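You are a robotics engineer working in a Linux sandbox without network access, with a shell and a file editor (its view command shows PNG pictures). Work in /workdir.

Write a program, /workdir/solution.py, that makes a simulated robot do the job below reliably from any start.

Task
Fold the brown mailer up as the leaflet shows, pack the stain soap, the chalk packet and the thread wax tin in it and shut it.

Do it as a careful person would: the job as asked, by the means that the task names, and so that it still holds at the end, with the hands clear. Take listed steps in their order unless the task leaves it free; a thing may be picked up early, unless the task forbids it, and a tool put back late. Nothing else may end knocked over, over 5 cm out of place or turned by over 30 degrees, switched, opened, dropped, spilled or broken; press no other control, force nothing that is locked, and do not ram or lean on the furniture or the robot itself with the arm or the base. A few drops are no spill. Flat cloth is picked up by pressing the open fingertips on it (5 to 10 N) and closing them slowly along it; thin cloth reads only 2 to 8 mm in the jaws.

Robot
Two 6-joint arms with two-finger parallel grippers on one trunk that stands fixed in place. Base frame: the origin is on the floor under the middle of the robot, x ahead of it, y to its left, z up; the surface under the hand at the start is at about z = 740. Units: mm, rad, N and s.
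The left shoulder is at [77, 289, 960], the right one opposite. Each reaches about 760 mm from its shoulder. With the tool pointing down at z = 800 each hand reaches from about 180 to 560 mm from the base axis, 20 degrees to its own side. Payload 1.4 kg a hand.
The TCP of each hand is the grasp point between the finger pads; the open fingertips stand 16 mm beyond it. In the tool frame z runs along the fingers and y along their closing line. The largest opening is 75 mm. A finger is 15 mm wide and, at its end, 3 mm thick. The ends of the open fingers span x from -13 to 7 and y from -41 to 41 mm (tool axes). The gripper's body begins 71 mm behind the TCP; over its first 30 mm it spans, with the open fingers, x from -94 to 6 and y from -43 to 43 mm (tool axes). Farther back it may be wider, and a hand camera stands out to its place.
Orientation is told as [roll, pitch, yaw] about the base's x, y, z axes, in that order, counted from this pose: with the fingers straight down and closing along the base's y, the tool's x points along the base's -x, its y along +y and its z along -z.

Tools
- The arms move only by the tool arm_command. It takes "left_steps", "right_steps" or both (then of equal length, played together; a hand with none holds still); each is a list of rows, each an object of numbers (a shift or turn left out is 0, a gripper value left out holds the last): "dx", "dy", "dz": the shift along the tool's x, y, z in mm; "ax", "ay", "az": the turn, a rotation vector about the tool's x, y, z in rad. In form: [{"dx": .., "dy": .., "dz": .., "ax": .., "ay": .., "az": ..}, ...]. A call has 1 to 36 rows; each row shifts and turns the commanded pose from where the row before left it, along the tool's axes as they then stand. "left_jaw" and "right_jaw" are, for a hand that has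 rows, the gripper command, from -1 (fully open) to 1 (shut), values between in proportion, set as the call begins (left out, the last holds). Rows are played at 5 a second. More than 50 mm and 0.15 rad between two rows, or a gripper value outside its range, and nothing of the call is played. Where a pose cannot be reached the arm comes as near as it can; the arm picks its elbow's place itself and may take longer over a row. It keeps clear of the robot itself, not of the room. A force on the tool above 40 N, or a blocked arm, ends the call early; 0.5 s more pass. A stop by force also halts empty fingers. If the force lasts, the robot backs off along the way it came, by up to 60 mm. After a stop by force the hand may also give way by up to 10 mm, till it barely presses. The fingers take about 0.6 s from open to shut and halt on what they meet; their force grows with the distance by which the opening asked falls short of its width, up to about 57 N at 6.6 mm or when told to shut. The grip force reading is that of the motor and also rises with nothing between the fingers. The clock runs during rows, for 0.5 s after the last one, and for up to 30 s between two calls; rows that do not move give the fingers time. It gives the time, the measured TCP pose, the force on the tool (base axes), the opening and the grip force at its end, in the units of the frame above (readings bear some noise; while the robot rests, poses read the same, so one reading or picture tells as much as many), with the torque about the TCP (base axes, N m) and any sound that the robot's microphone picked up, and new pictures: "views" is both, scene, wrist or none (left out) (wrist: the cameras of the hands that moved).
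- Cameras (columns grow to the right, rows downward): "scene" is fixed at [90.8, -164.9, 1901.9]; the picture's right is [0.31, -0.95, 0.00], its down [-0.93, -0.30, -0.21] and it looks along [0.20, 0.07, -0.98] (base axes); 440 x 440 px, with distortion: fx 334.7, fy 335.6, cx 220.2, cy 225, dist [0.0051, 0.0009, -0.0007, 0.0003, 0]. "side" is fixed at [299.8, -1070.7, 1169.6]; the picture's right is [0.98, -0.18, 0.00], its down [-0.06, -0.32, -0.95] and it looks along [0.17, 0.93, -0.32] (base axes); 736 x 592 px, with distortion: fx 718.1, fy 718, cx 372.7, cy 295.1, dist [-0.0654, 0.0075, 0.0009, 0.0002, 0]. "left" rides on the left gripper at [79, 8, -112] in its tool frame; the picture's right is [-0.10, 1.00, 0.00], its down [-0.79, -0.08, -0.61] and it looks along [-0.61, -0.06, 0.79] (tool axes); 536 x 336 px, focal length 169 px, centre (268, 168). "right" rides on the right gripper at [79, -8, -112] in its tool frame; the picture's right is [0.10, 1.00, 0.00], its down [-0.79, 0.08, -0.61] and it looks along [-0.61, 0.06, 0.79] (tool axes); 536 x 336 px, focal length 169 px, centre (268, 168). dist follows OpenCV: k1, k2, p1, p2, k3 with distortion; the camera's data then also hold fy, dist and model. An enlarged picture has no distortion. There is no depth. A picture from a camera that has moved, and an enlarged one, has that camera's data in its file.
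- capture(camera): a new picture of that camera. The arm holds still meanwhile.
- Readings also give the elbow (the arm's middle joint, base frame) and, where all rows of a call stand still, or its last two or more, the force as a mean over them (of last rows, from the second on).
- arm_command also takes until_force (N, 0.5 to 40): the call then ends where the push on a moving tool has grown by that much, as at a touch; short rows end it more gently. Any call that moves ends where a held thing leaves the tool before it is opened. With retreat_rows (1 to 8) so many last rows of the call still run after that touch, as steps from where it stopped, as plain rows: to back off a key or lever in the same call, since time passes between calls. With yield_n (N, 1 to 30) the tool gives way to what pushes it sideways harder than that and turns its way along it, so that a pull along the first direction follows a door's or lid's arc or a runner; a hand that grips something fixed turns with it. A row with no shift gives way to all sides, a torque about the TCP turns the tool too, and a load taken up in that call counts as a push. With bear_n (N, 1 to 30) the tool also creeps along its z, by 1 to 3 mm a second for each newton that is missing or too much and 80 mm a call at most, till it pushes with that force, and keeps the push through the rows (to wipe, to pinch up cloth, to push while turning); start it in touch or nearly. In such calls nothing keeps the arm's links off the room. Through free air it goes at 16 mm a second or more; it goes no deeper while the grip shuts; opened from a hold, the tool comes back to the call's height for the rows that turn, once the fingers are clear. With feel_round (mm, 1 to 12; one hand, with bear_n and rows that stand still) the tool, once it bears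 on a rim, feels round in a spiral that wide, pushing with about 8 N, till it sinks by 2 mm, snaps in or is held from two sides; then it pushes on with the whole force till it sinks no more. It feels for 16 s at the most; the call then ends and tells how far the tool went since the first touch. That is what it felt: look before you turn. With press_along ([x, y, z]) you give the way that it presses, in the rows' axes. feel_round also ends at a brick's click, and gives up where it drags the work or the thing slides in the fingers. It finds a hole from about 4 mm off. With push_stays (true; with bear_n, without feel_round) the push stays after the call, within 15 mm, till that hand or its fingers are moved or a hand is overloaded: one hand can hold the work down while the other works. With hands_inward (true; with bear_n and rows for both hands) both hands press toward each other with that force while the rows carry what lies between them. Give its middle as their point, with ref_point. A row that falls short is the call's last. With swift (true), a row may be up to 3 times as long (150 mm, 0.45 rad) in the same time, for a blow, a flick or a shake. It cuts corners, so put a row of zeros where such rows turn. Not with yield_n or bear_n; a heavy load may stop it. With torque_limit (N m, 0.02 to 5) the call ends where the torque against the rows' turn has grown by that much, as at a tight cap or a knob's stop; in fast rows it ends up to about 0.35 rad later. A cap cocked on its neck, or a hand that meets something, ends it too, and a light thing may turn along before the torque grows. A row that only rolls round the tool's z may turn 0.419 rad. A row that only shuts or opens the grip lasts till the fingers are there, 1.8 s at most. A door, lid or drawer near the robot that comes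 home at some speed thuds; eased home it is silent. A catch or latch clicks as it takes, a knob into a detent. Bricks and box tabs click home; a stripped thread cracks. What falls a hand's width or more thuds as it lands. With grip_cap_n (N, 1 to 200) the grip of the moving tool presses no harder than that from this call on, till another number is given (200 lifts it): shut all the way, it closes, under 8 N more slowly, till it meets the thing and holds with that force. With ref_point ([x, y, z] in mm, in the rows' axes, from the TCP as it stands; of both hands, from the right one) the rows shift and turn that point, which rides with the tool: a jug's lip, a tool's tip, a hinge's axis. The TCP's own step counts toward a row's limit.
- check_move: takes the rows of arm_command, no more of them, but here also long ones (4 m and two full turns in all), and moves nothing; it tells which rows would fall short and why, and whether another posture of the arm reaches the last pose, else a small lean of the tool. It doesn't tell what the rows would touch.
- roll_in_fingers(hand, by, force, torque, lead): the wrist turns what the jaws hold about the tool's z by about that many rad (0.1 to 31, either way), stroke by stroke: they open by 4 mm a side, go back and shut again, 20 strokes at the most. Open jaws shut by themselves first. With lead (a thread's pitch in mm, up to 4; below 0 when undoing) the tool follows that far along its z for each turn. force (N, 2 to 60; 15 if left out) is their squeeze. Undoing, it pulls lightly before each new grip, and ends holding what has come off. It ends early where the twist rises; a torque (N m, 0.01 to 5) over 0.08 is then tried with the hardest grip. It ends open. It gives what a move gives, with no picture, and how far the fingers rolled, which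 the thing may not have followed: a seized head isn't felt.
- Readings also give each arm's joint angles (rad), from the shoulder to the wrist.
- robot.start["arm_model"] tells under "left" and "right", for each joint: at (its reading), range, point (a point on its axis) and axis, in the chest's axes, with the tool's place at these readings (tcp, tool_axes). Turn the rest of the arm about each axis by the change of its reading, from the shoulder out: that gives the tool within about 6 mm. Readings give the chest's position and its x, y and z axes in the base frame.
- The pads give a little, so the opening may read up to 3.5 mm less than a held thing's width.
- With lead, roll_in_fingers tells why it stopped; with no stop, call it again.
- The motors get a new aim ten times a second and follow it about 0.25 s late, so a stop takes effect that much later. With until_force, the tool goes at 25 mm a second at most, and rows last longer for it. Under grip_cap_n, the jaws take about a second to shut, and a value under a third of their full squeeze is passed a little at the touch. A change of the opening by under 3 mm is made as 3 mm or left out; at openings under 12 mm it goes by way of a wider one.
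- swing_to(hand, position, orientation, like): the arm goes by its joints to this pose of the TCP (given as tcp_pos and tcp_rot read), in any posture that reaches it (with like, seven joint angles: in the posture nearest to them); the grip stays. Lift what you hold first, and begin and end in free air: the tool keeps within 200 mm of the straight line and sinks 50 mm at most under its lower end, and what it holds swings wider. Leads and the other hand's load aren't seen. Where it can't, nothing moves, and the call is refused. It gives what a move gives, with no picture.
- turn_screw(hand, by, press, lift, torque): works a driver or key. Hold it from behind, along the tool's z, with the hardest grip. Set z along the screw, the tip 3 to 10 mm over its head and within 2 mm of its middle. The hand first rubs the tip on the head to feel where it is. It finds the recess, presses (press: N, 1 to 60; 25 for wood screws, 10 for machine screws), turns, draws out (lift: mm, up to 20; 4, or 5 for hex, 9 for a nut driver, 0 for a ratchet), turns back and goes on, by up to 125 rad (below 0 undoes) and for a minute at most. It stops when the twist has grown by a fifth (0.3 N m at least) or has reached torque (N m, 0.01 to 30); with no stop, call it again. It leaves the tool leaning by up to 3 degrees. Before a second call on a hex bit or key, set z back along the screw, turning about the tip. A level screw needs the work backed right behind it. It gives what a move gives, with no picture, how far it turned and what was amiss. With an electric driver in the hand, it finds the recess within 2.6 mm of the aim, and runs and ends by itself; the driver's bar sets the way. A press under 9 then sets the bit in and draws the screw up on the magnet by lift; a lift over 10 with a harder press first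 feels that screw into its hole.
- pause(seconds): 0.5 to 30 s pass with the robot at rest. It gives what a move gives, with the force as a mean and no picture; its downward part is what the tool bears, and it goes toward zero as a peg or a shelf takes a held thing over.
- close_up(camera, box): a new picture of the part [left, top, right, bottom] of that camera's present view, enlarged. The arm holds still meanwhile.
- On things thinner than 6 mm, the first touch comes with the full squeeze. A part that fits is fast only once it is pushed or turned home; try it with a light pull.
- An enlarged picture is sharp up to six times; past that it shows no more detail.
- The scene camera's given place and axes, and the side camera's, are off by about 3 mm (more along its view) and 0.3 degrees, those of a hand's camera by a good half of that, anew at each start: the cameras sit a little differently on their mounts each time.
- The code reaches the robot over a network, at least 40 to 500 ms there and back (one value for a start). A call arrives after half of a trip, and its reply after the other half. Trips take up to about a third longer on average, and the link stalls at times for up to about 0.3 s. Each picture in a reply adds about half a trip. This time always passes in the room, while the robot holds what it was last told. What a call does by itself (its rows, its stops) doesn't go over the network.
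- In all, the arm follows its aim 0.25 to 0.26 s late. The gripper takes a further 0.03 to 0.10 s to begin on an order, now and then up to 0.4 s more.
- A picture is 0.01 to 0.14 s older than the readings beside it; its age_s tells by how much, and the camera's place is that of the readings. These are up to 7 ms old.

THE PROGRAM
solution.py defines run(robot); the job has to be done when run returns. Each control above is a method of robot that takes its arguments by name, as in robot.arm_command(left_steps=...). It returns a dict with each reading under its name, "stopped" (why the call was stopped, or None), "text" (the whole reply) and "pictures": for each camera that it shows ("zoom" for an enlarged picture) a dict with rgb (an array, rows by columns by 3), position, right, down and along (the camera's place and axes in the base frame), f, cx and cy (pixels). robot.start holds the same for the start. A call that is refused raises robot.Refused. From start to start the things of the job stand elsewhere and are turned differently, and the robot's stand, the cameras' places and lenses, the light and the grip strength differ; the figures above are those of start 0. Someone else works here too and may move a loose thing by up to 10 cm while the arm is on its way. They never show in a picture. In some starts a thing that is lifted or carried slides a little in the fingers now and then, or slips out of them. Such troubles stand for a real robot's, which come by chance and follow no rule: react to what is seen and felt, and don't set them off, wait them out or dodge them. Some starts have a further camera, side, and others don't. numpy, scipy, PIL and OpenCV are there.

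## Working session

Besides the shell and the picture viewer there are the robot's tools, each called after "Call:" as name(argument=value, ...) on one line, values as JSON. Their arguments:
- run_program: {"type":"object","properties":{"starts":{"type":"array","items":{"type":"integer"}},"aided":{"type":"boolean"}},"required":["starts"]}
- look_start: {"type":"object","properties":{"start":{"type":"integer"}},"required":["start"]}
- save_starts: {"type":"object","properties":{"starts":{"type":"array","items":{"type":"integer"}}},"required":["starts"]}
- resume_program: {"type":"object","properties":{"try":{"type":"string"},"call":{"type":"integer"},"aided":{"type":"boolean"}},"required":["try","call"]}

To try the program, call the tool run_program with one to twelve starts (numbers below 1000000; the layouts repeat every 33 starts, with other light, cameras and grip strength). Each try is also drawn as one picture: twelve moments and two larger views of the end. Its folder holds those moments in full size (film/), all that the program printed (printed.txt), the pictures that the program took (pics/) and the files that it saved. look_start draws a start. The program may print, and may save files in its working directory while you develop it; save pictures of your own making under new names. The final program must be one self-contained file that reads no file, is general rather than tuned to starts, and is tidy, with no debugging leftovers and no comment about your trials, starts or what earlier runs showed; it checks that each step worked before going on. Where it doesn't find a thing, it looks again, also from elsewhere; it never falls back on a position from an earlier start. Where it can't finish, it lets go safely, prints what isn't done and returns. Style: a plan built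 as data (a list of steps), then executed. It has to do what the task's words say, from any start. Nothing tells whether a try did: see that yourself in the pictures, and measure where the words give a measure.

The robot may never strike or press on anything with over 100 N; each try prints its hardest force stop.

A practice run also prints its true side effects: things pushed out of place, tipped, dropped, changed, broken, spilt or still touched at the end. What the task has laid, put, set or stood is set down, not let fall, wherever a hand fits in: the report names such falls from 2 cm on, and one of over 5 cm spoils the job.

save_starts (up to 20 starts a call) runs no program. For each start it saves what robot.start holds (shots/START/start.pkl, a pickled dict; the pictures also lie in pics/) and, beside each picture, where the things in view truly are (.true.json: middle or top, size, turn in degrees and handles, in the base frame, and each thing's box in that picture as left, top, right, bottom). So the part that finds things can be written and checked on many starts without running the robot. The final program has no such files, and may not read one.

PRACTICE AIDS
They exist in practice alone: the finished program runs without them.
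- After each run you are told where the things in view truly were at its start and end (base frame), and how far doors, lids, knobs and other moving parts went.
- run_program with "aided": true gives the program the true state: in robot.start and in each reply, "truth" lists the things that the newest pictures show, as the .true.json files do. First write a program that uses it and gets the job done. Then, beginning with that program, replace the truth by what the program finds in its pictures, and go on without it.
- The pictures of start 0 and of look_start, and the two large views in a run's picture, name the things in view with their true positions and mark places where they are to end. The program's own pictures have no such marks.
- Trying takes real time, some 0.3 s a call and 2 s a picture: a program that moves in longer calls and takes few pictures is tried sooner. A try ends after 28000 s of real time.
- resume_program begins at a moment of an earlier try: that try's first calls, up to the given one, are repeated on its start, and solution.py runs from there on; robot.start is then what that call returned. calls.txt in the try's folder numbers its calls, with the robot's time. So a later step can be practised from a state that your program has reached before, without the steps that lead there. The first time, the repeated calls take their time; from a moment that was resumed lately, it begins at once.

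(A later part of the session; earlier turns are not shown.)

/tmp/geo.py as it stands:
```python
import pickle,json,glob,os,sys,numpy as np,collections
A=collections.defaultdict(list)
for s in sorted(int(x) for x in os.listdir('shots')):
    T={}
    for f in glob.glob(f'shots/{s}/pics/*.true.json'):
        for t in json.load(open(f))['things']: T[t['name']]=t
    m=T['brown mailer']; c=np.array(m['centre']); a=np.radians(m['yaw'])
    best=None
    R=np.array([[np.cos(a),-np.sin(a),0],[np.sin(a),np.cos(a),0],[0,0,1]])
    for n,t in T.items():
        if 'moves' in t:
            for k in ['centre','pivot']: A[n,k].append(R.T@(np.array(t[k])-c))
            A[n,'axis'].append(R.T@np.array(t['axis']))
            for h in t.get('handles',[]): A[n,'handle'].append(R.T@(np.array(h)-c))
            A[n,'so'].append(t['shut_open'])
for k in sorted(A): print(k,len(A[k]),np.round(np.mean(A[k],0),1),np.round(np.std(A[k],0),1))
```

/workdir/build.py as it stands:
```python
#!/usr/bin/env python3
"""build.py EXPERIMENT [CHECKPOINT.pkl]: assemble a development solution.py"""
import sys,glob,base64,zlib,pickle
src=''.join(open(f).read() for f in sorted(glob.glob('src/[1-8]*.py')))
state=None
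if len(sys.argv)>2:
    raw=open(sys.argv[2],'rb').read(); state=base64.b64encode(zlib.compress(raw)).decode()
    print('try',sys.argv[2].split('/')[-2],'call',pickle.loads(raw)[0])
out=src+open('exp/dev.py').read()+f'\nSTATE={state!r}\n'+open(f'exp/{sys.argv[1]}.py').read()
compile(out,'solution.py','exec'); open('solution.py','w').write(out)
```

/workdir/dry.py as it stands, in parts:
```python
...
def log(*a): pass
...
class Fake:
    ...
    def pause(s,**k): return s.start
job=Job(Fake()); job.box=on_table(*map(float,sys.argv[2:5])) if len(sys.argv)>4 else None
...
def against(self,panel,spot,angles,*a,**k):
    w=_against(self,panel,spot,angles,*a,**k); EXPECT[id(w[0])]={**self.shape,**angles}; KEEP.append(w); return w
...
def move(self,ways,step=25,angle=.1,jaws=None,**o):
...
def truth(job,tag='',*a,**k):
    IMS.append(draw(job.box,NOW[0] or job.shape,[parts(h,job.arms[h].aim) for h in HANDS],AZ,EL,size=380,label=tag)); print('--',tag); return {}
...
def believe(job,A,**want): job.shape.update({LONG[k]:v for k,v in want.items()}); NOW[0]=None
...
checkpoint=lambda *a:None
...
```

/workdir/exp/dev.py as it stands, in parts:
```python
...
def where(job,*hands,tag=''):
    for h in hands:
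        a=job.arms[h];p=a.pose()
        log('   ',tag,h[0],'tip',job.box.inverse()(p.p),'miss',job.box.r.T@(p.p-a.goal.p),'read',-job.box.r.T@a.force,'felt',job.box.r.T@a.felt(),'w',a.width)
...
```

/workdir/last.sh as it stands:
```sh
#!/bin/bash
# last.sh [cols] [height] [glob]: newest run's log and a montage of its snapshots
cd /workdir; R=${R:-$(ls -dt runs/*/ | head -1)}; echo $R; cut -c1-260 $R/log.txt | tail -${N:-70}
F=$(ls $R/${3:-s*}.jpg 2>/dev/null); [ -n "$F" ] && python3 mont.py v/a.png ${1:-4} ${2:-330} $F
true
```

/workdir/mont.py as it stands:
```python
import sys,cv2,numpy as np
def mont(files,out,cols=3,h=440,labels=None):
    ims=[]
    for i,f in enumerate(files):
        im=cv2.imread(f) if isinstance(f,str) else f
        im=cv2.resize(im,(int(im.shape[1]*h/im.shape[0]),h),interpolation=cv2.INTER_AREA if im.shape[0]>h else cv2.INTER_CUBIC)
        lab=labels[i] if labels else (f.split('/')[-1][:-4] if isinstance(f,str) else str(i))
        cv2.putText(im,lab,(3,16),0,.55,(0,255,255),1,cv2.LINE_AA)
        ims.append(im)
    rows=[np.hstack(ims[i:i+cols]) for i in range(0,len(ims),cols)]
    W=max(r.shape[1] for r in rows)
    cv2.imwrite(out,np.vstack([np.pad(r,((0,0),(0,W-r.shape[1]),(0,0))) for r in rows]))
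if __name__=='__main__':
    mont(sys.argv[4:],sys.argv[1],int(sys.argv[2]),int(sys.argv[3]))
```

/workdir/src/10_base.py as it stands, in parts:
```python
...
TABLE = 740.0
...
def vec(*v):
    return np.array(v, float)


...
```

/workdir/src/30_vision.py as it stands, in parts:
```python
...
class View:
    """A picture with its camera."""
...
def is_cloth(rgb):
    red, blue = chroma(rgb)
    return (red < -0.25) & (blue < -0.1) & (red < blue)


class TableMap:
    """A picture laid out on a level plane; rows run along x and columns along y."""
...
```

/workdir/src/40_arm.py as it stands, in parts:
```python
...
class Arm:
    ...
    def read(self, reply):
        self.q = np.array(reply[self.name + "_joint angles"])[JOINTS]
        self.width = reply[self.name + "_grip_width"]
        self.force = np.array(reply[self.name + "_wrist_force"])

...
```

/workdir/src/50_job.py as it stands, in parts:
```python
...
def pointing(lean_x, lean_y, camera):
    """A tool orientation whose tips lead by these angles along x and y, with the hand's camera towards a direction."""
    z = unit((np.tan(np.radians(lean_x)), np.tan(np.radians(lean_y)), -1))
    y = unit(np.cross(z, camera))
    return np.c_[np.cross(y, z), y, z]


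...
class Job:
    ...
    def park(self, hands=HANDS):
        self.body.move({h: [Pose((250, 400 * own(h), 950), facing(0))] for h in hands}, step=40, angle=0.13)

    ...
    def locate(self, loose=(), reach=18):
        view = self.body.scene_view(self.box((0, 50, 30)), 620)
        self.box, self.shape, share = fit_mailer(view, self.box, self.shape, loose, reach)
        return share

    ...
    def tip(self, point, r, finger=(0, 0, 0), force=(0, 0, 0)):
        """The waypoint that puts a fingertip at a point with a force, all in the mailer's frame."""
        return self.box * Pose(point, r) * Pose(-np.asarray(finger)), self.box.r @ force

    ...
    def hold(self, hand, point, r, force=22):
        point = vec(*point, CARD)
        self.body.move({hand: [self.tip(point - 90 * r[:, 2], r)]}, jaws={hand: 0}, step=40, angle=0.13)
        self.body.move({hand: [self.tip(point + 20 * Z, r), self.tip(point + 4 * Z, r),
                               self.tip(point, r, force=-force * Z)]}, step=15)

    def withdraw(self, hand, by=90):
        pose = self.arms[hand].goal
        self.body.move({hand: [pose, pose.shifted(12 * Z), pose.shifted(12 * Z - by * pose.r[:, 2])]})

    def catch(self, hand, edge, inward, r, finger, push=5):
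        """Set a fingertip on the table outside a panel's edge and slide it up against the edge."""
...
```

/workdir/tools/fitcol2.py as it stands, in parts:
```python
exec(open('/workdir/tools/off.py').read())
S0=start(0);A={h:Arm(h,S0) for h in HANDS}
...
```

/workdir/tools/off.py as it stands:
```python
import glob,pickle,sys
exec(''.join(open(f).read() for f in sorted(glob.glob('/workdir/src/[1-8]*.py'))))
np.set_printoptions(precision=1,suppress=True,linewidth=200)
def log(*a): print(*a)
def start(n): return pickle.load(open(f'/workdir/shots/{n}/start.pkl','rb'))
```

View /workdir/v/a.png

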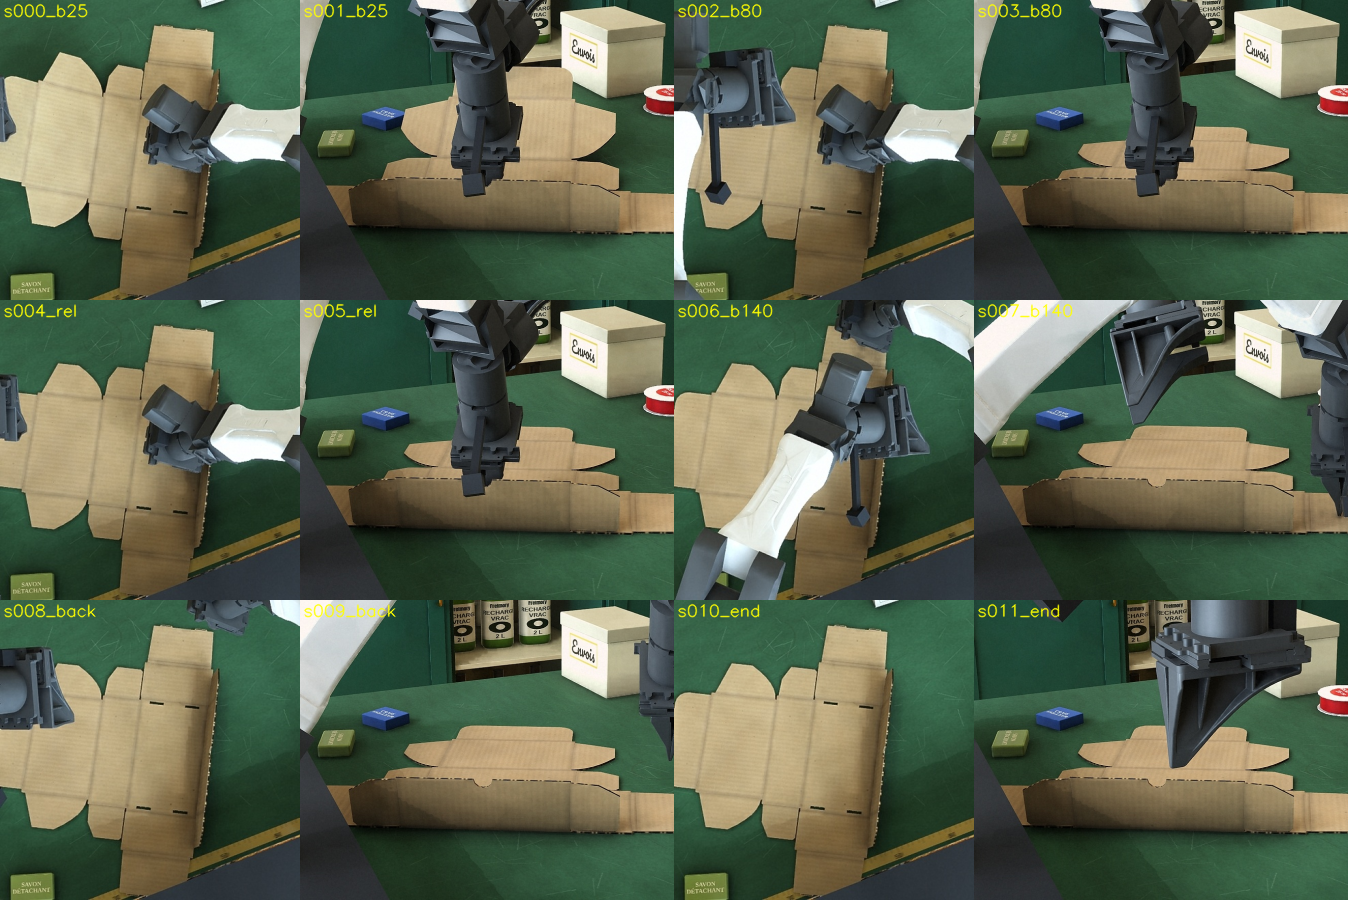

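```bash
cd /workdir && for r in 024 025 026; do echo $r; grep -A1 ' M ' runs/${r}_start14/log.txt | grep -v '^--' | paste - - | cut -c1-170; done; cat tools/geo.py
```

```text
024
   tip [ -38.9 -125.4   30.1] [-0.7  8.1  1. ] M 0.30	[44] lift30: front=6
   tip [-36.5 -77.4  52.3] [-0.4  0.6 -1.7] M 0.01	[46] lift45: front=6
   tip [ -40.1 -139.3   10.3] [ 0.3 -0.1  0.8] M 0.06	[48] rel45: front=6
   tip [ -36.6 -103.5   37.2] [-0.3  0.2  0.3] M 0.02	[50] again: front=7
   tip [-35.3 -73.2  60.6] [-0.3  0.3 -0.5] M 0.01	[52] at60: front=7
   tip [ -44.1 -129.2    8. ] [ 0.7 -0.1  1.6] M 0.11	[54] rel60: front=4
   tip [-37.4 -42.5  60.7] [-0.4  0.4 -0.3] M 0.03	[56] at90: front=5
   tip [ -42.6 -129.5    7.8] [0.5 0.  1.1] M 0.07	[58] rel90: front=4
025
   tip [ -40.8 -140.1   10. ] [0.1 0.  1. ] M 0.08	[45] set: front=6
   tip [ -41.9 -121.7   30. ] [-0.4  6.6 -0.1] M 0.18	[47] under: front=30
   tip [ -41.6 -112.5   42.7] [0.1 5.8 0.1] M 0.25	[49] at45: front=43
   tip [ -42.6 -127.5   10.5] [ 0.8 -0.5  4.5] M 0.29	[51] rel45: front=20
   tip [-43.4 -92.4  50.4] [-0.2  3.4  2. ] M 0.23	[53] at60: front=62
   tip [ -41.4 -124.9   17. ] [ 0.5 -0.3  3.2] M 0.20	[55] rel60: front=30
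   tip [-43.7 -60.2  56.9] [-0.2  4.4 -2. ] M 0.25	[57] at90: front=93
   tip [ -41.1 -119.4   28.5] [ 0.2 -0.3  2.3] M 0.13	[59] rel90: front=47
026
   tip [ -41.2 -140.7    9.9] [0.3 0.1 1.1] M 0.09	[45] set: front=6
   tip [ -41.6 -122.    30.3] [-0.3  6.7 -0.1] M 0.19	[47] under: front=30
   tip [-42.2 -67.6  60.3] [ 0.2  4.5 -1.8] M 0.25	[49] at85: front=85
   tip [ -41.7 -119.9   28.4] [ 0.3 -0.1  2. ] M 0.12	[51] rel: front=43
   tip [-40.7 -51.2  53.4] [-0.4  4.4 -5.3] M 0.28	[54] at110: front=103
   tip [ -40.8 -111.3   39. ] [ 0.1 -0.1  0.9] M 0.04	[56] rel110: front=54
   tip [-40.5 -39.5  41.1] [-0.3  3.2 -4.5] M 0.23	[58] at130: front=121
   tip [ -40.9 -102.7   47.2] [ 0.2 -0.1  0.5] M 0.02	[60] rel130: front=65
   tip [-42.2 -29.5  32.9] [-0.1  3.  -7.6] M 0.34	[62] at150: front=137 Lfe=-2 Rfe=-2
   tip [-41.3 -92.9  51.3] [ 0.1 -0.3  1.2] M 0.02	[64] rel150: front=76 Lfe=-1 Rfe=-1
   tip [-41.3 -25.   32.8] [  0.7   4.2 -12.9] M 0.60	[66] at170: front=141 Lfe=-9 Rfe=-9
   tip [-40.1 -82.7  54.7] [-0.1 -0.1  0.9] M 0.01	[68] rel170: front=82 Lfe=-1 Rfe=-1
   tip [-42.6 -25.4  31.8] [  0.6   4.3 -13.1] M 0.60	[70] at170: front=142 Lfe=-9 Rfe=-9
   tip [-40.5 -82.9  55. ] [-0.1 -0.1  1. ] M 0.01	[72] rel170: front=83 Lfe=-1 Rfe=-1
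   tip [-42.7 -25.5  32. ] [  0.6   4.1 -12.6] M 0.58	[74] at170: front=142 Lfe=-9 Rfe=-9
   tip [-41.2 -83.8  54.1] [-0.2  0.1  0.4] M 0.01	[77] rel170: front=88 Lfe=-13 Rfe=-13
   tip [-43.1 -22.9  28.1] [  1.1   3.5 -12.8] M 0.59	[79] at180: front=147 Lfe=-24 Rfe=-24
   tip [-40.2 -78.   55.1] [-0.3 -0.   0.4] M 0.01	[81] rel180: front=88 Lfe=-13 Rfe=-13
   tip [-40.2 -78.   55.1] [-0.3 -0.   0.4] M 0.01	[83] later: front=88 Lfe=-13 Rfe=-13
   tip [-40.2 -78.   55.1] [-0.3 -0.   0.4] M 0.01	[85] later: front=88 Lfe=-13 Rfe=-13
# offline geometry of the hands, for clearance checks and drawings
def _box(x,y,h,d=8):
    g=[np.linspace(a,b,max(2,int(abs(b-a)/d)+2)) for a,b in (x,y,h)]
    P=np.stack(np.meshgrid(*g,indexing='ij'),-1); m=np.ones(P.shape[:3],bool); m[1:-1,1:-1,1:-1]=False
    return P[m]*[1,1,-1]
def _cyl(a,b,r,d=9):
    a,b=np.array(a,float),np.array(b,float);w=unit(b-a);u=unit(np.cross(w,X if abs(w[0])<.9 else Y));v=np.cross(w,u)
    t=np.linspace(0,2*np.pi,max(6,int(6.28*r/d)),endpoint=False);ring=np.cos(t)[:,None]*u+np.sin(t)[:,None]*v
    return np.concatenate([a+(b-a)*s+ring*r for s in np.linspace(0,1,int(np.linalg.norm(b-a)/d)+2)]+[a+ring*r/2,b+ring*r/2])
def _finger():
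    P=[]
    for h in list(np.arange(0,30,2.))+list(np.arange(30,76,4.)):
        lo=np.interp(h,[0,54,60,64,76],[-6,-55,-72,-94,-94]); t=np.interp(h,[0,22,70,76],[2.5,7,23,24])
        for x in np.linspace(lo,6,max(3,int((6-lo)/4))):
            P+=[(x,0,-h),(x,t*np.interp(x,[-94,-20,6],[.45,1,1]),-h)]
        for y in np.linspace(0,t,max(2,int(t/3)))[1:-1]: P+=[(6,y,-h)]
    return np.array(P)
FINGER=_finger()
PLATE=np.concatenate([_box((-84,9),(-43,43),(87,105)),_box((-42,6),(-30,30),(76,87)),_box((-88,-67),(-20,20),(105,130)),_cyl((-44,0,-105),(-44,0,-212),29)])
def hand_points(arm,q,opening):
    tip,P,A=arm.chain(q); s=1 if arm.name=='left' else -1
    cam=np.concatenate([_cyl((-15,0,-143),(92,0,-143),7),_box((72,102),(-14+8*s,14+8*s),(120,152))])
    f=FINGER+[0,opening/2,0]
    w=tip((-44,0,-182)); out=A[4]*np.sign(A[4]@(P[4]-w)); out=-out if (P[4]-w)@(tip.p-P[0])*0<0 else out
    parts={'f+':tip(f),'f-':tip(f*[1,-1,1]),'body':tip(PLATE),'cam':tip(cam),
      'j5':_cyl(w+out*30,w+out*98,31),'j4':_cyl(P[3]-A[3]*38,P[3]+A[3]*38,34),'link':_cyl(P[3],w+out*65,26),'fore':_cyl(P[2]+(P[3]-P[2])*.3+np.cross(unit(P[3]-P[2]),A[3])*35*np.sign(np.cross(P[3]-P[2],A[3])[2]),P[3],34,14)}
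    return parts
def panel_gap(name,pose,pts):
    d=pose.inverse()(pts); poly=np.array(PANELS[name][3],float); a=poly; b=np.roll(poly,-1,0); e=b-a
    w=d[:,None,:2]-a; t=np.clip((w*e).sum(-1)/(e*e).sum(-1),0,1); dist=np.linalg.norm(w-t[...,None]*e,axis=-1).min(1)
    y=d[:,1:2]; cross=((a[:,1]>y)!=(b[:,1]>y))&(d[:,0:1]<a[:,0]+(y-a[:,1])*e[:,0]/np.where(e[:,1]==0,1e-9,e[:,1]))
    dist=np.where(cross.sum(1)%2==1,0,dist)
    return np.hypot(dist,np.maximum(np.abs(d[:,2]-1.5)-1.5,0))
def clearances(parts,box,angles,limit=15):
    out={}; poses=panel_poses(box,angles)
    for k,pts in parts.items():
        for n,p in poses.items():
            d=p.inverse()(pts); poly=np.array(PANELS[n][3]); m=(np.abs(d[:,2])<limit+3)&(d[:,:2]>poly.min(0)-limit).all(1)&(d[:,:2]<poly.max(0)+limit).all(1)
            if m.any():
                g=panel_gap(n,p,pts[m]).min()
                if g<limit: out[k,n]=g
        z=pts[:,2].min()-TABLE
        if z<limit: out[k,'table']=z
    return out
def draw(box,angles,hands,az=-20,el=30,size=420,span=620,label='',centre=(0,10,90)):
    e=turn(Z,box.yaw-90+az)@turn(Y,-el)@X; r=unit(np.cross(Z,e)); u=np.cross(e,r); c=box(centre); k=size/span
    pr=lambda p:np.stack([size/2+k*(p-c)@r,size/2-k*(p-c)@u],-1); im=np.full((size,size,3),235,np.uint8); zb=np.full((size,size),-1e9)
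    yy,xx=np.mgrid[:size,:size]; base=c+((xx-size/2)/k)[...,None]*r+((size/2-yy)/k)[...,None]*u
    for n,p in panel_poses(box,angles).items():
        P=p(np.c_[np.array(PANELS[n][3]),np.full(len(PANELS[n][3]),1.5)]); m=np.zeros((size,size),np.uint8); q=np.round(pr(P)).astype(np.int32)
        cv2.fillPoly(m,[q],1); cv2.polylines(m,[q],True,2); nn=p.r[:,2]; den=nn@e; z=((P[0]-base)@nn)/(den if abs(den)>.02 else .02); ok=(m>0)&(z>zb); zb[ok]=z[ok]
        im[ok]=np.array([110,160,200])*(.6+.4*abs(nn@unit(e+Z+r*.5))); im[ok&(m==2)]=40
    for j,parts in enumerate(hands):
        for n,pts in parts.items():
            q=np.round(pr(pts)).astype(int); z=(pts-c)@e; col={'f':(0,0,200),'b':(60,60,60),'c':(200,0,0),'j':(0,130,0),'l':(0,130,130)}[n[0]] if n!='fore' else (170,170,170)
            for dx,dy in ((0,0),(1,0),(0,1),(1,1)):
                a=q+[dx,dy]; ok=((a>=0)&(a<size)).all(1); a,zz=a[ok],z[ok]; ok=zz>zb[a[:,1],a[:,0]]; im[a[ok,1],a[ok,0]]=col
    cv2.putText(im,label,(3,14),0,.45,(0,0,0),1,cv2.LINE_AA); return im

from scipy.spatial import cKDTree
def self_gaps(arms,qs,opening={'left':40,'right':40}):
    a,b=(np.concatenate([v[::2] for v in hand_points(arms[h],qs[h],opening[h]).values()]) for h in HANDS); out=[cKDTree(a).query(b)[0].min()]
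    for p in (a,b):
        d=np.stack([p[:,0]-135,np.abs(p[:,1])-470,np.maximum(875-p[:,2],p[:,2]-925)],-1)
        out.append(np.minimum(np.linalg.norm(np.maximum(d,0),axis=-1),np.where(p[:,2]<925,np.hypot(p[:,0],p[:,1])-90,999)).min())
    return np.array(out)
```

```bash
cd /workdir && cat > exp/e12.py <<'E'
def chain(a,k=1):
    lid=np.interp(a,[0,14,30,90,140],[0,13,20,30,40])*k
    return {'back':a,'lid':lid,'tuck':min(lid/3,5)}
def experiment(job):
    b=job.body;h="left";X0=-10
    job.hold('right',(0,-12),pointing(0,25,-Y),25)
    finger=vec(5,20,0); r=pointing(28,-10,-X)
    b.move({h:[job.tip((X0,335,80),r,finger)]},jaws={h:40},step=40,angle=.13)
    job.catch(h,(X0,313),-Y,r,finger,5)
    def U(a,F,pre,out=0): return job.against('tuck',(X0,313+out,0),chain(a),r,finger,F,pre)
    b.move({h:[U(0,-4,8),U(0,-1,8)]})
    b.move({h:[U(1,.5,7),U(3,1,7),U(6,1.2,7),U(10,1.5,7),U(14,1.7,6.5)]},step=5); truth(job,'b14',side=False)
    b.move({h:[U(20,2,6.5)]},step=5); truth(job,'b20',side=False)
    b.move({h:[U(26,2,6.5)]},step=5); truth(job,'b26',side=False)
    b.move({h:[U(26,0,2),U(18,0,1,3),U(10,0,0,8),U(3,0,0,15)]},step=10); A=truth(job,'set'); believe(job,A)
    checkpoint(job,'gap')
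    R=lambda a:pointing(np.interp(a,[0,90],[28,25]),np.interp(a,[0,40,90,140],[-30,-30,-35,-45]),-X)
    def V(a,F,pre,s=30):
        c=chain(a); t=sum(c.values()); k=np.radians(min(t-np.interp(a,[0,40,90,140],[60,60,55,45]),0))
        return job.against('tuck',(X0,313-s*np.cos(k),s*np.sin(k)),c,R(a),finger,F,pre)
    b.move({h:[job.tip((X0,325,5),R(0),finger),job.tip((X0,300,3),R(0),finger,-3*Y)]},step=8)
    b.move({h:[V(a,1.3,np.interp(a,[6,25],[3,.3])) for a in (6,10,15,20,25,30,35,40)]},step=10); truth(job,'v40')
    b.move({h:[V(a,1.3,.3) for a in range(45,56,5)]},step=10); truth(job,'v55')
    b.move({h:[V(a,0,0) for a in range(50,14,-5)]},step=20); truth(job,'rel')
    job.withdraw('right',70); job.hold('right',(215,0),pointing(0,32,-Y),22)
    b.move({h:[V(a,1.3,.3) for a in range(20,86,5)]},step=12); truth(job,'v85')
    b.move({h:[V(a,1.3,.3) for a in range(90,116,5)]},step=12); truth(job,'v115')
    b.move({h:[V(a,0,0) for a in range(110,44,-5)]},step=20); truth(job,'rel')
dry=experiment
E
./dry.py e12 378 -22 -28 2>&1 | tail -18; ./build.py e12 runs/030_start14/ck_front.pkl
```

```text
          l arms 189 body 122 J 46 | l:f+/tuck=0
-- set
          l arms 247 body 122 J 46 | l:f+/tuck=0
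          l arms 142 body 122 J 35 | l:f+/tuck=0 l:f-/tuck=3
-- v40
          l arms 109 body 122 J 35 | l:f+/tuck=0
-- v55
          l arms 115 body 122 J 35 | l:f+/tuck=0
-- rel
          r arms 190 body 148 J 58 | l:f+/tuck=0 r:f+/floor=0 r:f-/floor=0
          r arms 239 body 179 J 53 | l:f+/tuck=0
          r arms 274 body 244 J 53 | l:f+/tuck=0 r:f+/Rinner=0 r:f-/Rinner=0
          l arms 134 body 163 J 35 | l:f+/tuck=0 r:f+/Rinner=0 r:f-/Rinner=0
-- v85
          l arms 62 body 91 J 47 | l:f+/tuck=0 r:f+/Rinner=0 r:f-/Rinner=0
-- v115
          l arms 65 body 98 J 35 | l:f+/tuck=0 r:f+/Rinner=0 r:f-/Rinner=0
-- rel
try 030_start14 call 74
```

Call:
resume_program(try="030_start14", call=74, aided=true)

```text
start 14: the program ran to its end; ended at 265 s after 38 calls; force stops 0; side effects: order box right inner is still touched; picture: runs/033_start14/film.png
truly, at the start (base frame, mm): brown mailer middle [464.0, -52.0, 741.0], turned 4.0 degrees; stain soap middle [251.0, 278.0, 749.0], turned -108.0 degrees; brown mailer inside top [464.0, -48.0, 743.0], turned 4.0 degrees; chalk packet middle [346.0, 364.0, 748.0], turned -63.0 degrees; thread wax tin middle [315.0, -324.0, 748.0], turned 17.0 degrees; brown mailer left lid wing middle [334.0, 131.0, 741.0], turned to 0.0 degrees (shut 90.0, open 0.0); brown mailer left front ear middle [343.0, -154.0, 741.0], turned to -0.0 degrees (shut 90.0, open 0.0); brown mailer left back ear middle [331.0, 35.0, 741.0], turned to 0.0 degrees (shut 90.0, open 0.0); brown mailer left wall top middle [288.0, -63.0, 741.0], turned to 0.0 degrees (shut 90.0, open 0.0); brown mailer left outer wall middle [326.0, -60.0, 741.0], turned to 0.0 degrees (shut 90.0, open 0.0); brown mailer left inner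 wall middle [251.0, -65.0, 741.0], turned to 0.0 degrees (shut 90.0, open 0.0); brown mailer lid middle [452.0, 138.0, 741.0], turned to -0.0 degrees (shut 90.0, open 0.0); brown mailer tuck flap middle [446.0, 229.0, 741.0], turned to -0.0 degrees (shut 90.0, open 0.0); brown mailer back wall middle [458.0, 44.0, 741.0], turned to -0.0 degrees (shut 90.0, open 0.0); brown mailer front wall middle [470.0, -147.0, 741.0], turned to 0.0 degrees (shut 90.0, open 0.0); brown mailer right lid wing middle [570.0, 146.0, 741.0], turned to 0.0 degrees (shut 90.0, open 0.0)
truly, at the end (base frame, mm): brown mailer middle [383.0, -21.0, 742.0], turned -28.0 degrees; stain soap middle [251.0, 278.0, 749.0], turned -108.0 degrees; brown mailer inside top [385.0, -17.0, 743.0], turned -28.0 degrees; chalk packet middle [346.0, 364.0, 748.0], turned -63.0 degrees; thread wax tin middle [315.0, -324.0, 748.0], turned 17.0 degrees; brown mailer tuck flap middle [448.0, 103.0, 943.0], turned to 1.4 degrees (shut 90.0, open 0.0); brown mailer right inner wall middle [571.0, -120.0, 741.0], turned to 0.7 degrees (shut 90.0, open 0.0); brown mailer right wall top middle [538.0, -102.0, 741.0], turned to -0.7 degrees (shut 90.0, open 0.0); brown mailer right outer wall middle [505.0, -85.0, 742.0], turned to -0.0 degrees (shut 90.0, open 0.0); brown mailer right front ear middle [464.0, -140.0, 774.0], turned to -1.0 degrees (shut 90.0, open 0.0); brown mailer lid middle [437.0, 84.0, 855.0], turned to 22.5 degrees (shut 90.0, open 0.0); brown mailer right back ear middle [533.0, -8.0, 768.0], turned to 0.1 degrees (shut 90.0, open 0.0); brown mailer left lid wing middle [333.0, 138.0, 855.0], turned to 0.2 degrees (shut 90.0, open 0.0); brown mailer right lid wing middle [542.0, 29.0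, 855.0], turned to 0.1 degrees (shut 90.0, open 0.0); brown mailer back wall middle [421.0, 52.0, 769.0], turned to 53.2 degrees (shut 90.0, open 0.0); brown mailer front wall middle [351.0, -80.0, 775.0], turned to 80.1 degrees (shut 90.0, open 0.0)
truly, parts that move: brown mailer left lid wing turns from 90 (shut) to 0 (open) degrees: 0 at the start, 0 to 0.3 on the way, 0.2 at the end; brown mailer left front ear turns from 90 (shut) to 0 (open) degrees: -0 at the start, -1.1 to -0 on the way, -1 at the end; brown mailer left back ear turns from 90 (shut) to 0 (open) degrees: 0 at the start, 0 to 0.1 on the way, 0.1 at the end; brown mailer left wall top turns from 90 (shut) to 0 (open) degrees: 0 at the start, 0 to 0 on the way, -0 at the end; brown mailer left outer wall turns from 90 (shut) to 0 (open) degrees: 0 at the start, 0 to 0 on the way, 0 at the end; brown mailer left inner wall turns from 90 (shut) to 0 (open) degrees: 0 at the start, 0 to 0 on the way, 0 at the end; brown mailer lid turns from 90 (shut) to 0 (open) degrees: -0 at the start, -0 to 44.8 on the way, 22.5 at the end; brown mailer tuck flap turns from 90 (shut) to 0 (open) degrees: -0 at the start, -0 to 6.2 on the way, 1.4 at the end
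```

```bash
cd /workdir && ./last.sh 6 230
```

```text
runs/033_start14/
  land [-13.3 322.7   1.2] catch [-14.  314.7   1.1] felt [-0.1 -5.2 -4.8]
[83] b14: front=80 back=12 Lfe=-1 Rfe=-1 lid=15 tuck=6 | ? Ltop,Linner,Rtop,Rinner,Rwing | ([383.0, -21.0, 741.0], -28.0, 0)
[85] b20: front=80 back=11 Lfe=-1 Rfe=-1 lid=27 tuck=6 | ? Ltop,Linner,Rtop,Rinner,Rwing | ([383.0, -21.0, 741.0], -28.0, 0)
[87] b26: front=80 back=9 Lfe=-1 Rfe=-1 lid=42 tuck=6 | ? Ltop,Linner,Rtop,Rinner,Rwing | ([383.0, -21.0, 741.0], -28.0, 0)
[90] set: front=80 Lfe=-1 Rfe=-1 lid=10 | ? Rbe,Ltop,Linner,Rtop,Rinner | ([383.0, -21.0, 741.0], -28.0, 0)
checkpoint gap at call 90
[94] v40: front=80 back=26 Lfe=-1 Rfe=-1 lid=40 tuck=3 | ? Ltop,Linner,Rtop,Rinner,Rwing | ([383.0, -21.0, 741.0], -28.0, 0)
[97] v55: front=80 back=39 Lfe=-1 Rfe=-1 lid=45 tuck=3 | ? Ltop,Linner,Rtop,Rinner,Rwing | ([383.0, -21.0, 741.0], -28.0, 0)
[100] rel: front=80 back=15 Lfe=-1 Rfe=-1 lid=21 tuck=1 | ? Rbe,Ltop,Linner,Rtop,Rinner | ([383.0, -21.0, 741.0], -28.0, 0)
[106] v85: front=80 back=74 Rfe=-1 Rtop=-1 Rinner=1 lid=44 tuck=2 | ? Lfe,Lbe,Louter,Ltop,Linner | ([383.0, -21.0, 742.0], -28.0, 0)
[109] v115: front=80 Lfe=-1 Rfe=-1 Rtop=-1 Rinner=1 lid=42 tuck=2 | ? back,Lbe,Louter,Ltop,Linner | ([383.0, -21.0, 742.0], -28.0, 0)
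[112] rel: front=80 back=53 Rfe=-1 Rtop=-1 Rinner=1 lid=22 tuck=1 | ? Lfe,Lbe,Louter,Ltop,Linner | ([383.0, -21.0, 742.0], -28.0, 0)
```

View /workdir/v/a.png

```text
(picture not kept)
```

```bash
cd /workdir && ls runs | tail -3 && cat tools/off.py
```

```text
031_start14
032_start14
033_start14
import glob,pickle,sys
exec(''.join(open(f).read() for f in sorted(glob.glob('/workdir/src/[1-8]*.py'))))
np.set_printoptions(precision=1,suppress=True,linewidth=200)
def log(*a): print(*a)
def start(n): return pickle.load(open(f'/workdir/shots/{n}/start.pkl','rb'))
```

```bash
cd /workdir && cat > exp/walls.py <<'E'
def chain(a):
    lid=np.interp(a,[0,14,26,40,140],[10,25,40,45,46])
    return {'back':a,'lid':lid,'tuck':3}
def back_wall(job):
    b=job.body;h="left";X0=-10
    job.hold('right',(0,-12),pointing(0,25,-Y),25)
    finger=vec(5,20,0); r=pointing(28,-10,-X)
    b.move({h:[job.tip((X0,335,80),r,finger)]},jaws={h:40},step=40,angle=.13)
    job.catch(h,(X0,313),-Y,r,finger,5)
    def U(a,lid,F,pre,out=0): return job.against('tuck',(X0,313+out,0),{'back':a,'lid':lid,'tuck':min(lid/3,6)},r,finger,F,pre)
    b.move({h:[U(0,0,-4,8),U(0,0,-1,8)]})
    b.move({h:[U(1,1,.5,7),U(3,3,1,7),U(6,6,1.2,7),U(10,11,1.5,7),U(12,15,1.3,6.5),U(11,27,1.3,6.5),U(10,40,1.3,6.5)]},step=5)
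    b.move({h:[U(10,40,0,2),U(6,28,0,1,3),U(2,16,0,0,8),U(0,4,0,0,15)]},step=10); believe(job,truth(job,'gap'),lid=10)
    job.withdraw('right',70); job.hold('right',(215,0),pointing(0,32,-Y),22)
    R=lambda a:pointing(np.interp(a,[0,90],[28,25]),np.interp(a,[0,40,80,140],[-30,-30,-35,-15]),-X)
    def V(a,F,pre,s=32):
        c=chain(a); t=sum(c.values()); k=np.radians(min(t-60,0))
        return job.against('tuck',(X0,313-s*np.cos(k),s*np.sin(k)),c,R(a),finger,F,pre)
    b.move({h:[job.tip((X0,325,5),R(0),finger),job.tip((X0,300,3),R(0),finger,-2*Y)]},step=8)
    b.move({h:[V(a,1.3,np.interp(a,[2,20],[2,.3])) for a in (2,5,10,15,20,25,30,35,40)]},step=10)
    b.move({h:[V(a,1.3,.3) for a in range(45,121,5)]},step=15); truth(job,'v120')
    b.move({h:[V(a,1.4,.3) for a in range(125,146,5)]},step=15); truth(job,'v145')
    b.robot.pause(seconds=15)
    b.move({h:[V(a,0,0) for a in range(140,59,-5)]},step=25); believe(job,{},back=80,lid=22,tuck=1)
    job.withdraw(h,50); job.withdraw('right'); believe(job,truth(job,'back'))
def front_wall(job):
    b=job.body;h="right";X0=45
    job.hold('left',(-25,25),pointing(38,12,-X),25)
    finger=vec(0,-15,0); r=pointing(-5,6,-X)
    b.move({h:[job.tip((X0,-145,80),r,finger)]},jaws={h:30},step=40,angle=.13)
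    job.catch(h,(X0,-130.5),Y,r,finger)
    E=lambda a,ac,al,out=0:job.against('front',(X0,-132-out,0),{'front':a},r,finger,ac,al)
    b.move({h:[job.tip((X0,-131,0),r,finger,(0,9,-4))]})
    b.move({h:[E(4,2,9),E(14,3,9),E(30,4,7)]},step=2)
    b.move({h:[E(30,0,0),E(5,0,0,10)]},step=8); believe(job,truth(job,'set',side=False),front=6)
    r=pointing(-10,25,-X)
    def U(a,F=4.5,pre=3):
        s=8+max(0,min(a,90)-60)/5; k=np.radians(min(a-65,0))
        return job.against('front',(X0,-130.5+s*np.cos(k),s*np.sin(k)),{'front':a},r,finger,F,pre)
    b.move({h:[job.tip((X0,-138,0),r,finger,-2*Z),U(6,0,1),U(8,1.5,5),U(20,4,5),U(35,4.5,3)]},step=3)
    b.move({h:[U(a,4,2.5) for a in range(45,156,10)]},step=8); truth(job,'at150')
    b.robot.pause(seconds=15)
    b.move({h:[U(a,0,0) for a in range(140,59,-10)]},step=10); believe(job,{},front=83)
    job.withdraw(h); job.withdraw('left'); believe(job,truth(job,'front'))
def dry(job):
    back_wall(job); front_wall(job); job.park()
def experiment(job):
    back_wall(job); checkpoint(job,'back'); front_wall(job); job.park(); believe(job,truth(job,'end')); log(job.locate(),job.box.p,job.box.yaw); checkpoint(job,'walls')
E
./dry.py walls 378 -22 -28 2>&1 | tail -40
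```

```text
          r arms 345 body 114 J 56 | r:f+/floor=0 r:f-/floor=0
          l arms 272 body 122 J 21 | 
          l arms 254 body 122 J 59 | l:f+/tuck=7
          l arms 256 body 122 J 67 | l:f+/tuck=5 l:f-/tuck=4
          l arms 227 body 122 J 63 | l:f+/tuck=0 l:f-/tuck=3
          l arms 211 body 122 J 59 | l:f+/tuck=0 l:f-/tuck=3
          l arms 159 body 122 J 45 | l:f+/tuck=0 l:f-/tuck=7
          l arms 182 body 122 J 48 | l:f+/tuck=0 l:f-/tuck=7
-- gap
          r arms 232 body 148 J 58 | r:f+/floor=0 r:f-/floor=0
          r arms 274 body 179 J 53 | 
          r arms 297 body 251 J 53 | r:f+/Rinner=0 r:f-/Rinner=0
          l arms 307 body 251 J 46 | l:f-/tuck=0 l:f+/tuck=5
          l arms 217 body 199 J 39 | l:f+/tuck=0 l:f-/tuck=0 r:f+/Rinner=0 r:f-/Rinner=0
          l arms 35 body 55 J 40 | l:f+/tuck=0 r:f+/Rinner=0 r:f-/Rinner=0 l:f-/tuck=8
-- v120
          l arms 33 body 39 J 65 | l:f+/tuck=0 r:f+/Rinner=0 r:f-/Rinner=0
-- v145
          l arms 29 body 39 J 43 | l:f+/tuck=0 r:f+/Rinner=0 r:f-/Rinner=0 l:f-/tuck=8
          l arms 171 body 181 J 31 | l:f+/tuck=0 r:f+/Rinner=0 r:f-/Rinner=0
          r arms 202 body 207 J 51 | r:f+/Rinner=0 r:f-/Rinner=0
-- back
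          l arms 199 body 24 J 40 | l:f+/tuck=0 l:f-/tuck=0 l:f+/lid=0 l:f-/lid=5 l:body/tuck=0 l:f+/Lwing=2 l:body/lid=7 l:body/Lwing=3
          l arms 177 body 36 J 47 | l:f-/floor=0 l:f+/floor=0
          r arms 112 body 63 J 42 | 
          r arms 74 body 63 J 45 | r:f+/front=8 r:f-/front=7
          r arms 73 body 63 J 57 | r:f+/front=0 r:f-/front=4
          r arms 55 body 63 J 60 | r:f+/front=0 r:f-/front=0
          r arms 48 body 63 J 67 | r:f+/front=0 r:f-/front=1
          r arms 50 body 63 J 59 | r:f+/front=2 r:f-/front=0
          r arms 70 body 63 J 50 | r:f-/front=1 r:f+/front=2
-- set
          r arms 90 body 63 J 53 | r:f+/front=0 r:f-/table=-4 r:f-/front=0
          r arms 29 body 63 J 59 | r:f-/front=0 l:body/front=0 l:f-/front=2
-- at150
          r arms 38 body 63 J 60 | l:f-/front=2 l:body/front=0 r:f-/front=0
          r arms 95 body 63 J 40 | r:f-/front=0
          l arms 88 body 22 J 47 | l:f+/floor=0 l:f-/floor=0
-- front
          lr arms 158 body 13 J 16 | l:f+/Lwing=0 l:body/tuck=1 l:body/Lwing=0 l:f+/lid=6 l:f+/tuck=7 l:f-/lid=5 l:f-/tuck=0 l:f-/Lwing=0
```

View /workdir/v/d.png

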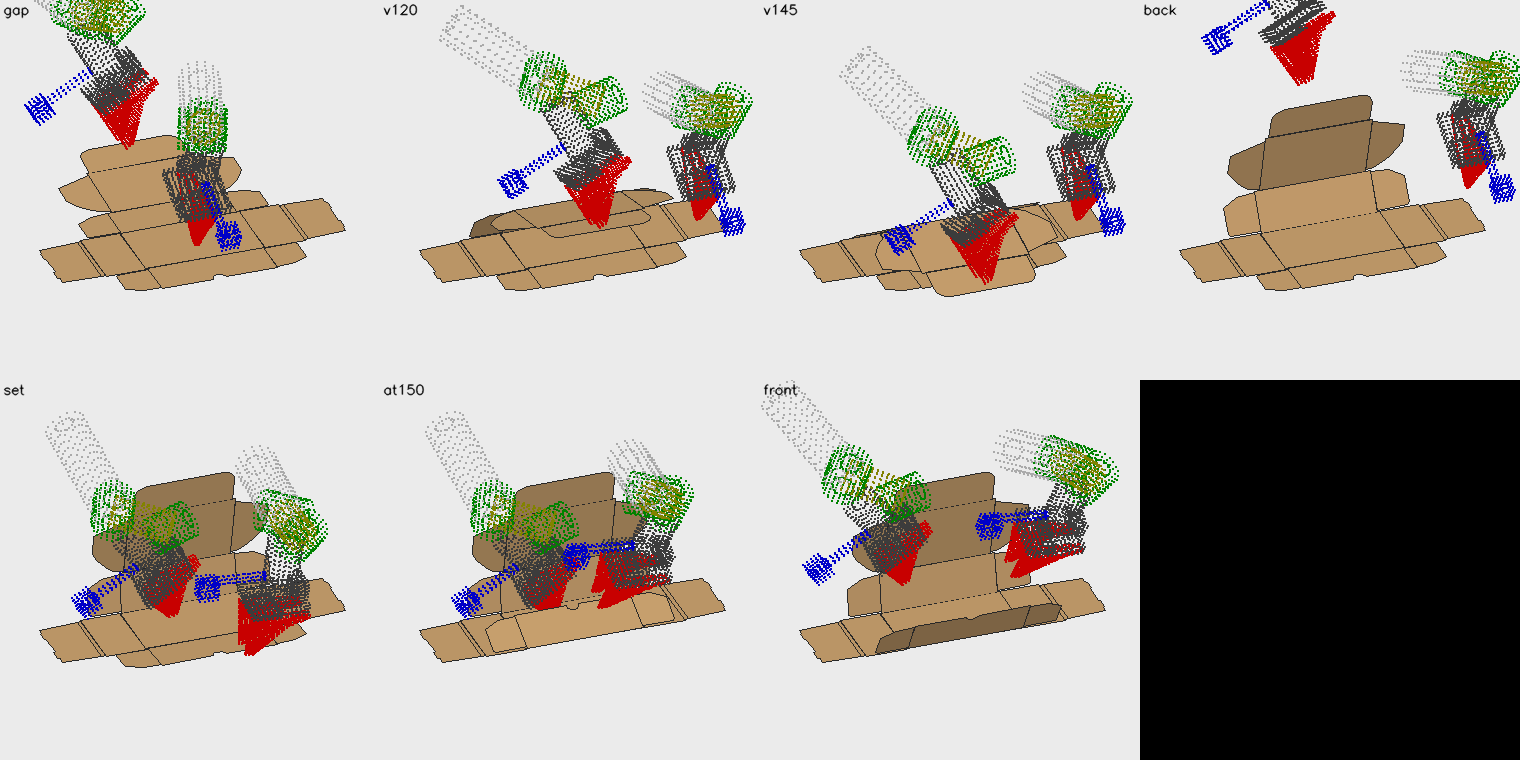

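```bash
cd /workdir && cat > tools/maps.py <<'E'
exec(open('/workdir/tools/off.py').read())
ims=[]
for n in range(20):
    v=View(start(n)['pictures']['scene']); m=TableMap(v,TABLE,5.0,(60,-760),(1100,760))
    c=is_cloth(m.rgb)&m.seen
    rows=c.sum(1); xs=m.points[:,0,0]; on=np.where(rows>25)[0]
    cols=c.sum(0); ys=m.points[0,:,1]; oy=np.where(cols>25)[0]
    print(n,'cloth x',xs[on[0]],xs[on[-1]],'y',ys[oy[0]],ys[oy[-1]])
    im=np.clip(m.rgb,0,255).astype(np.uint8)[::-1,::-1,::-1].copy()
    for x in range(200,1100,200): r=int((1100-x)/5); im[r,::4]=255
    for y in range(-600,700,200): cc=int((760-y)/5); im[::4,cc]=255
    cv2.putText(im,str(n),(3,18),0,.6,(0,255,255),2); ims.append(im)
cv2.imwrite('/workdir/v/a.png',np.vstack([np.hstack(ims[i:i+5]) for i in range(0,20,5)]))
E
python3 tools/maps.py
```

```text
0 cloth x 200.0 860.0 y -640.0 545.0
1 cloth x 135.0 810.0 y -640.0 540.0
2 cloth x 250.0 905.0 y -685.0 490.0
3 cloth x 180.0 860.0 y -695.0 485.0
4 cloth x 175.0 865.0 y -695.0 490.0
5 cloth x 125.0 805.0 y -640.0 540.0
6 cloth x 300.0 960.0 y -595.0 550.0
7 cloth x 285.0 960.0 y -645.0 525.0
8 cloth x 180.0 860.0 y -680.0 495.0
9 cloth x 220.0 900.0 y -635.0 540.0
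10 cloth x 185.0 860.0 y -740.0 435.0
11 cloth x 280.0 965.0 y -595.0 585.0
12 cloth x 200.0 860.0 y -695.0 495.0
13 cloth x 290.0 965.0 y -635.0 545.0
14 cloth x 205.0 860.0 y -640.0 540.0
15 cloth x 220.0 910.0 y -690.0 500.0
16 cloth x 170.0 855.0 y -645.0 540.0
17 cloth x 325.0 1005.0 y -535.0 645.0
18 cloth x 205.0 870.0 y -590.0 600.0
19 cloth x 180.0 865.0 y -595.0 590.0
```

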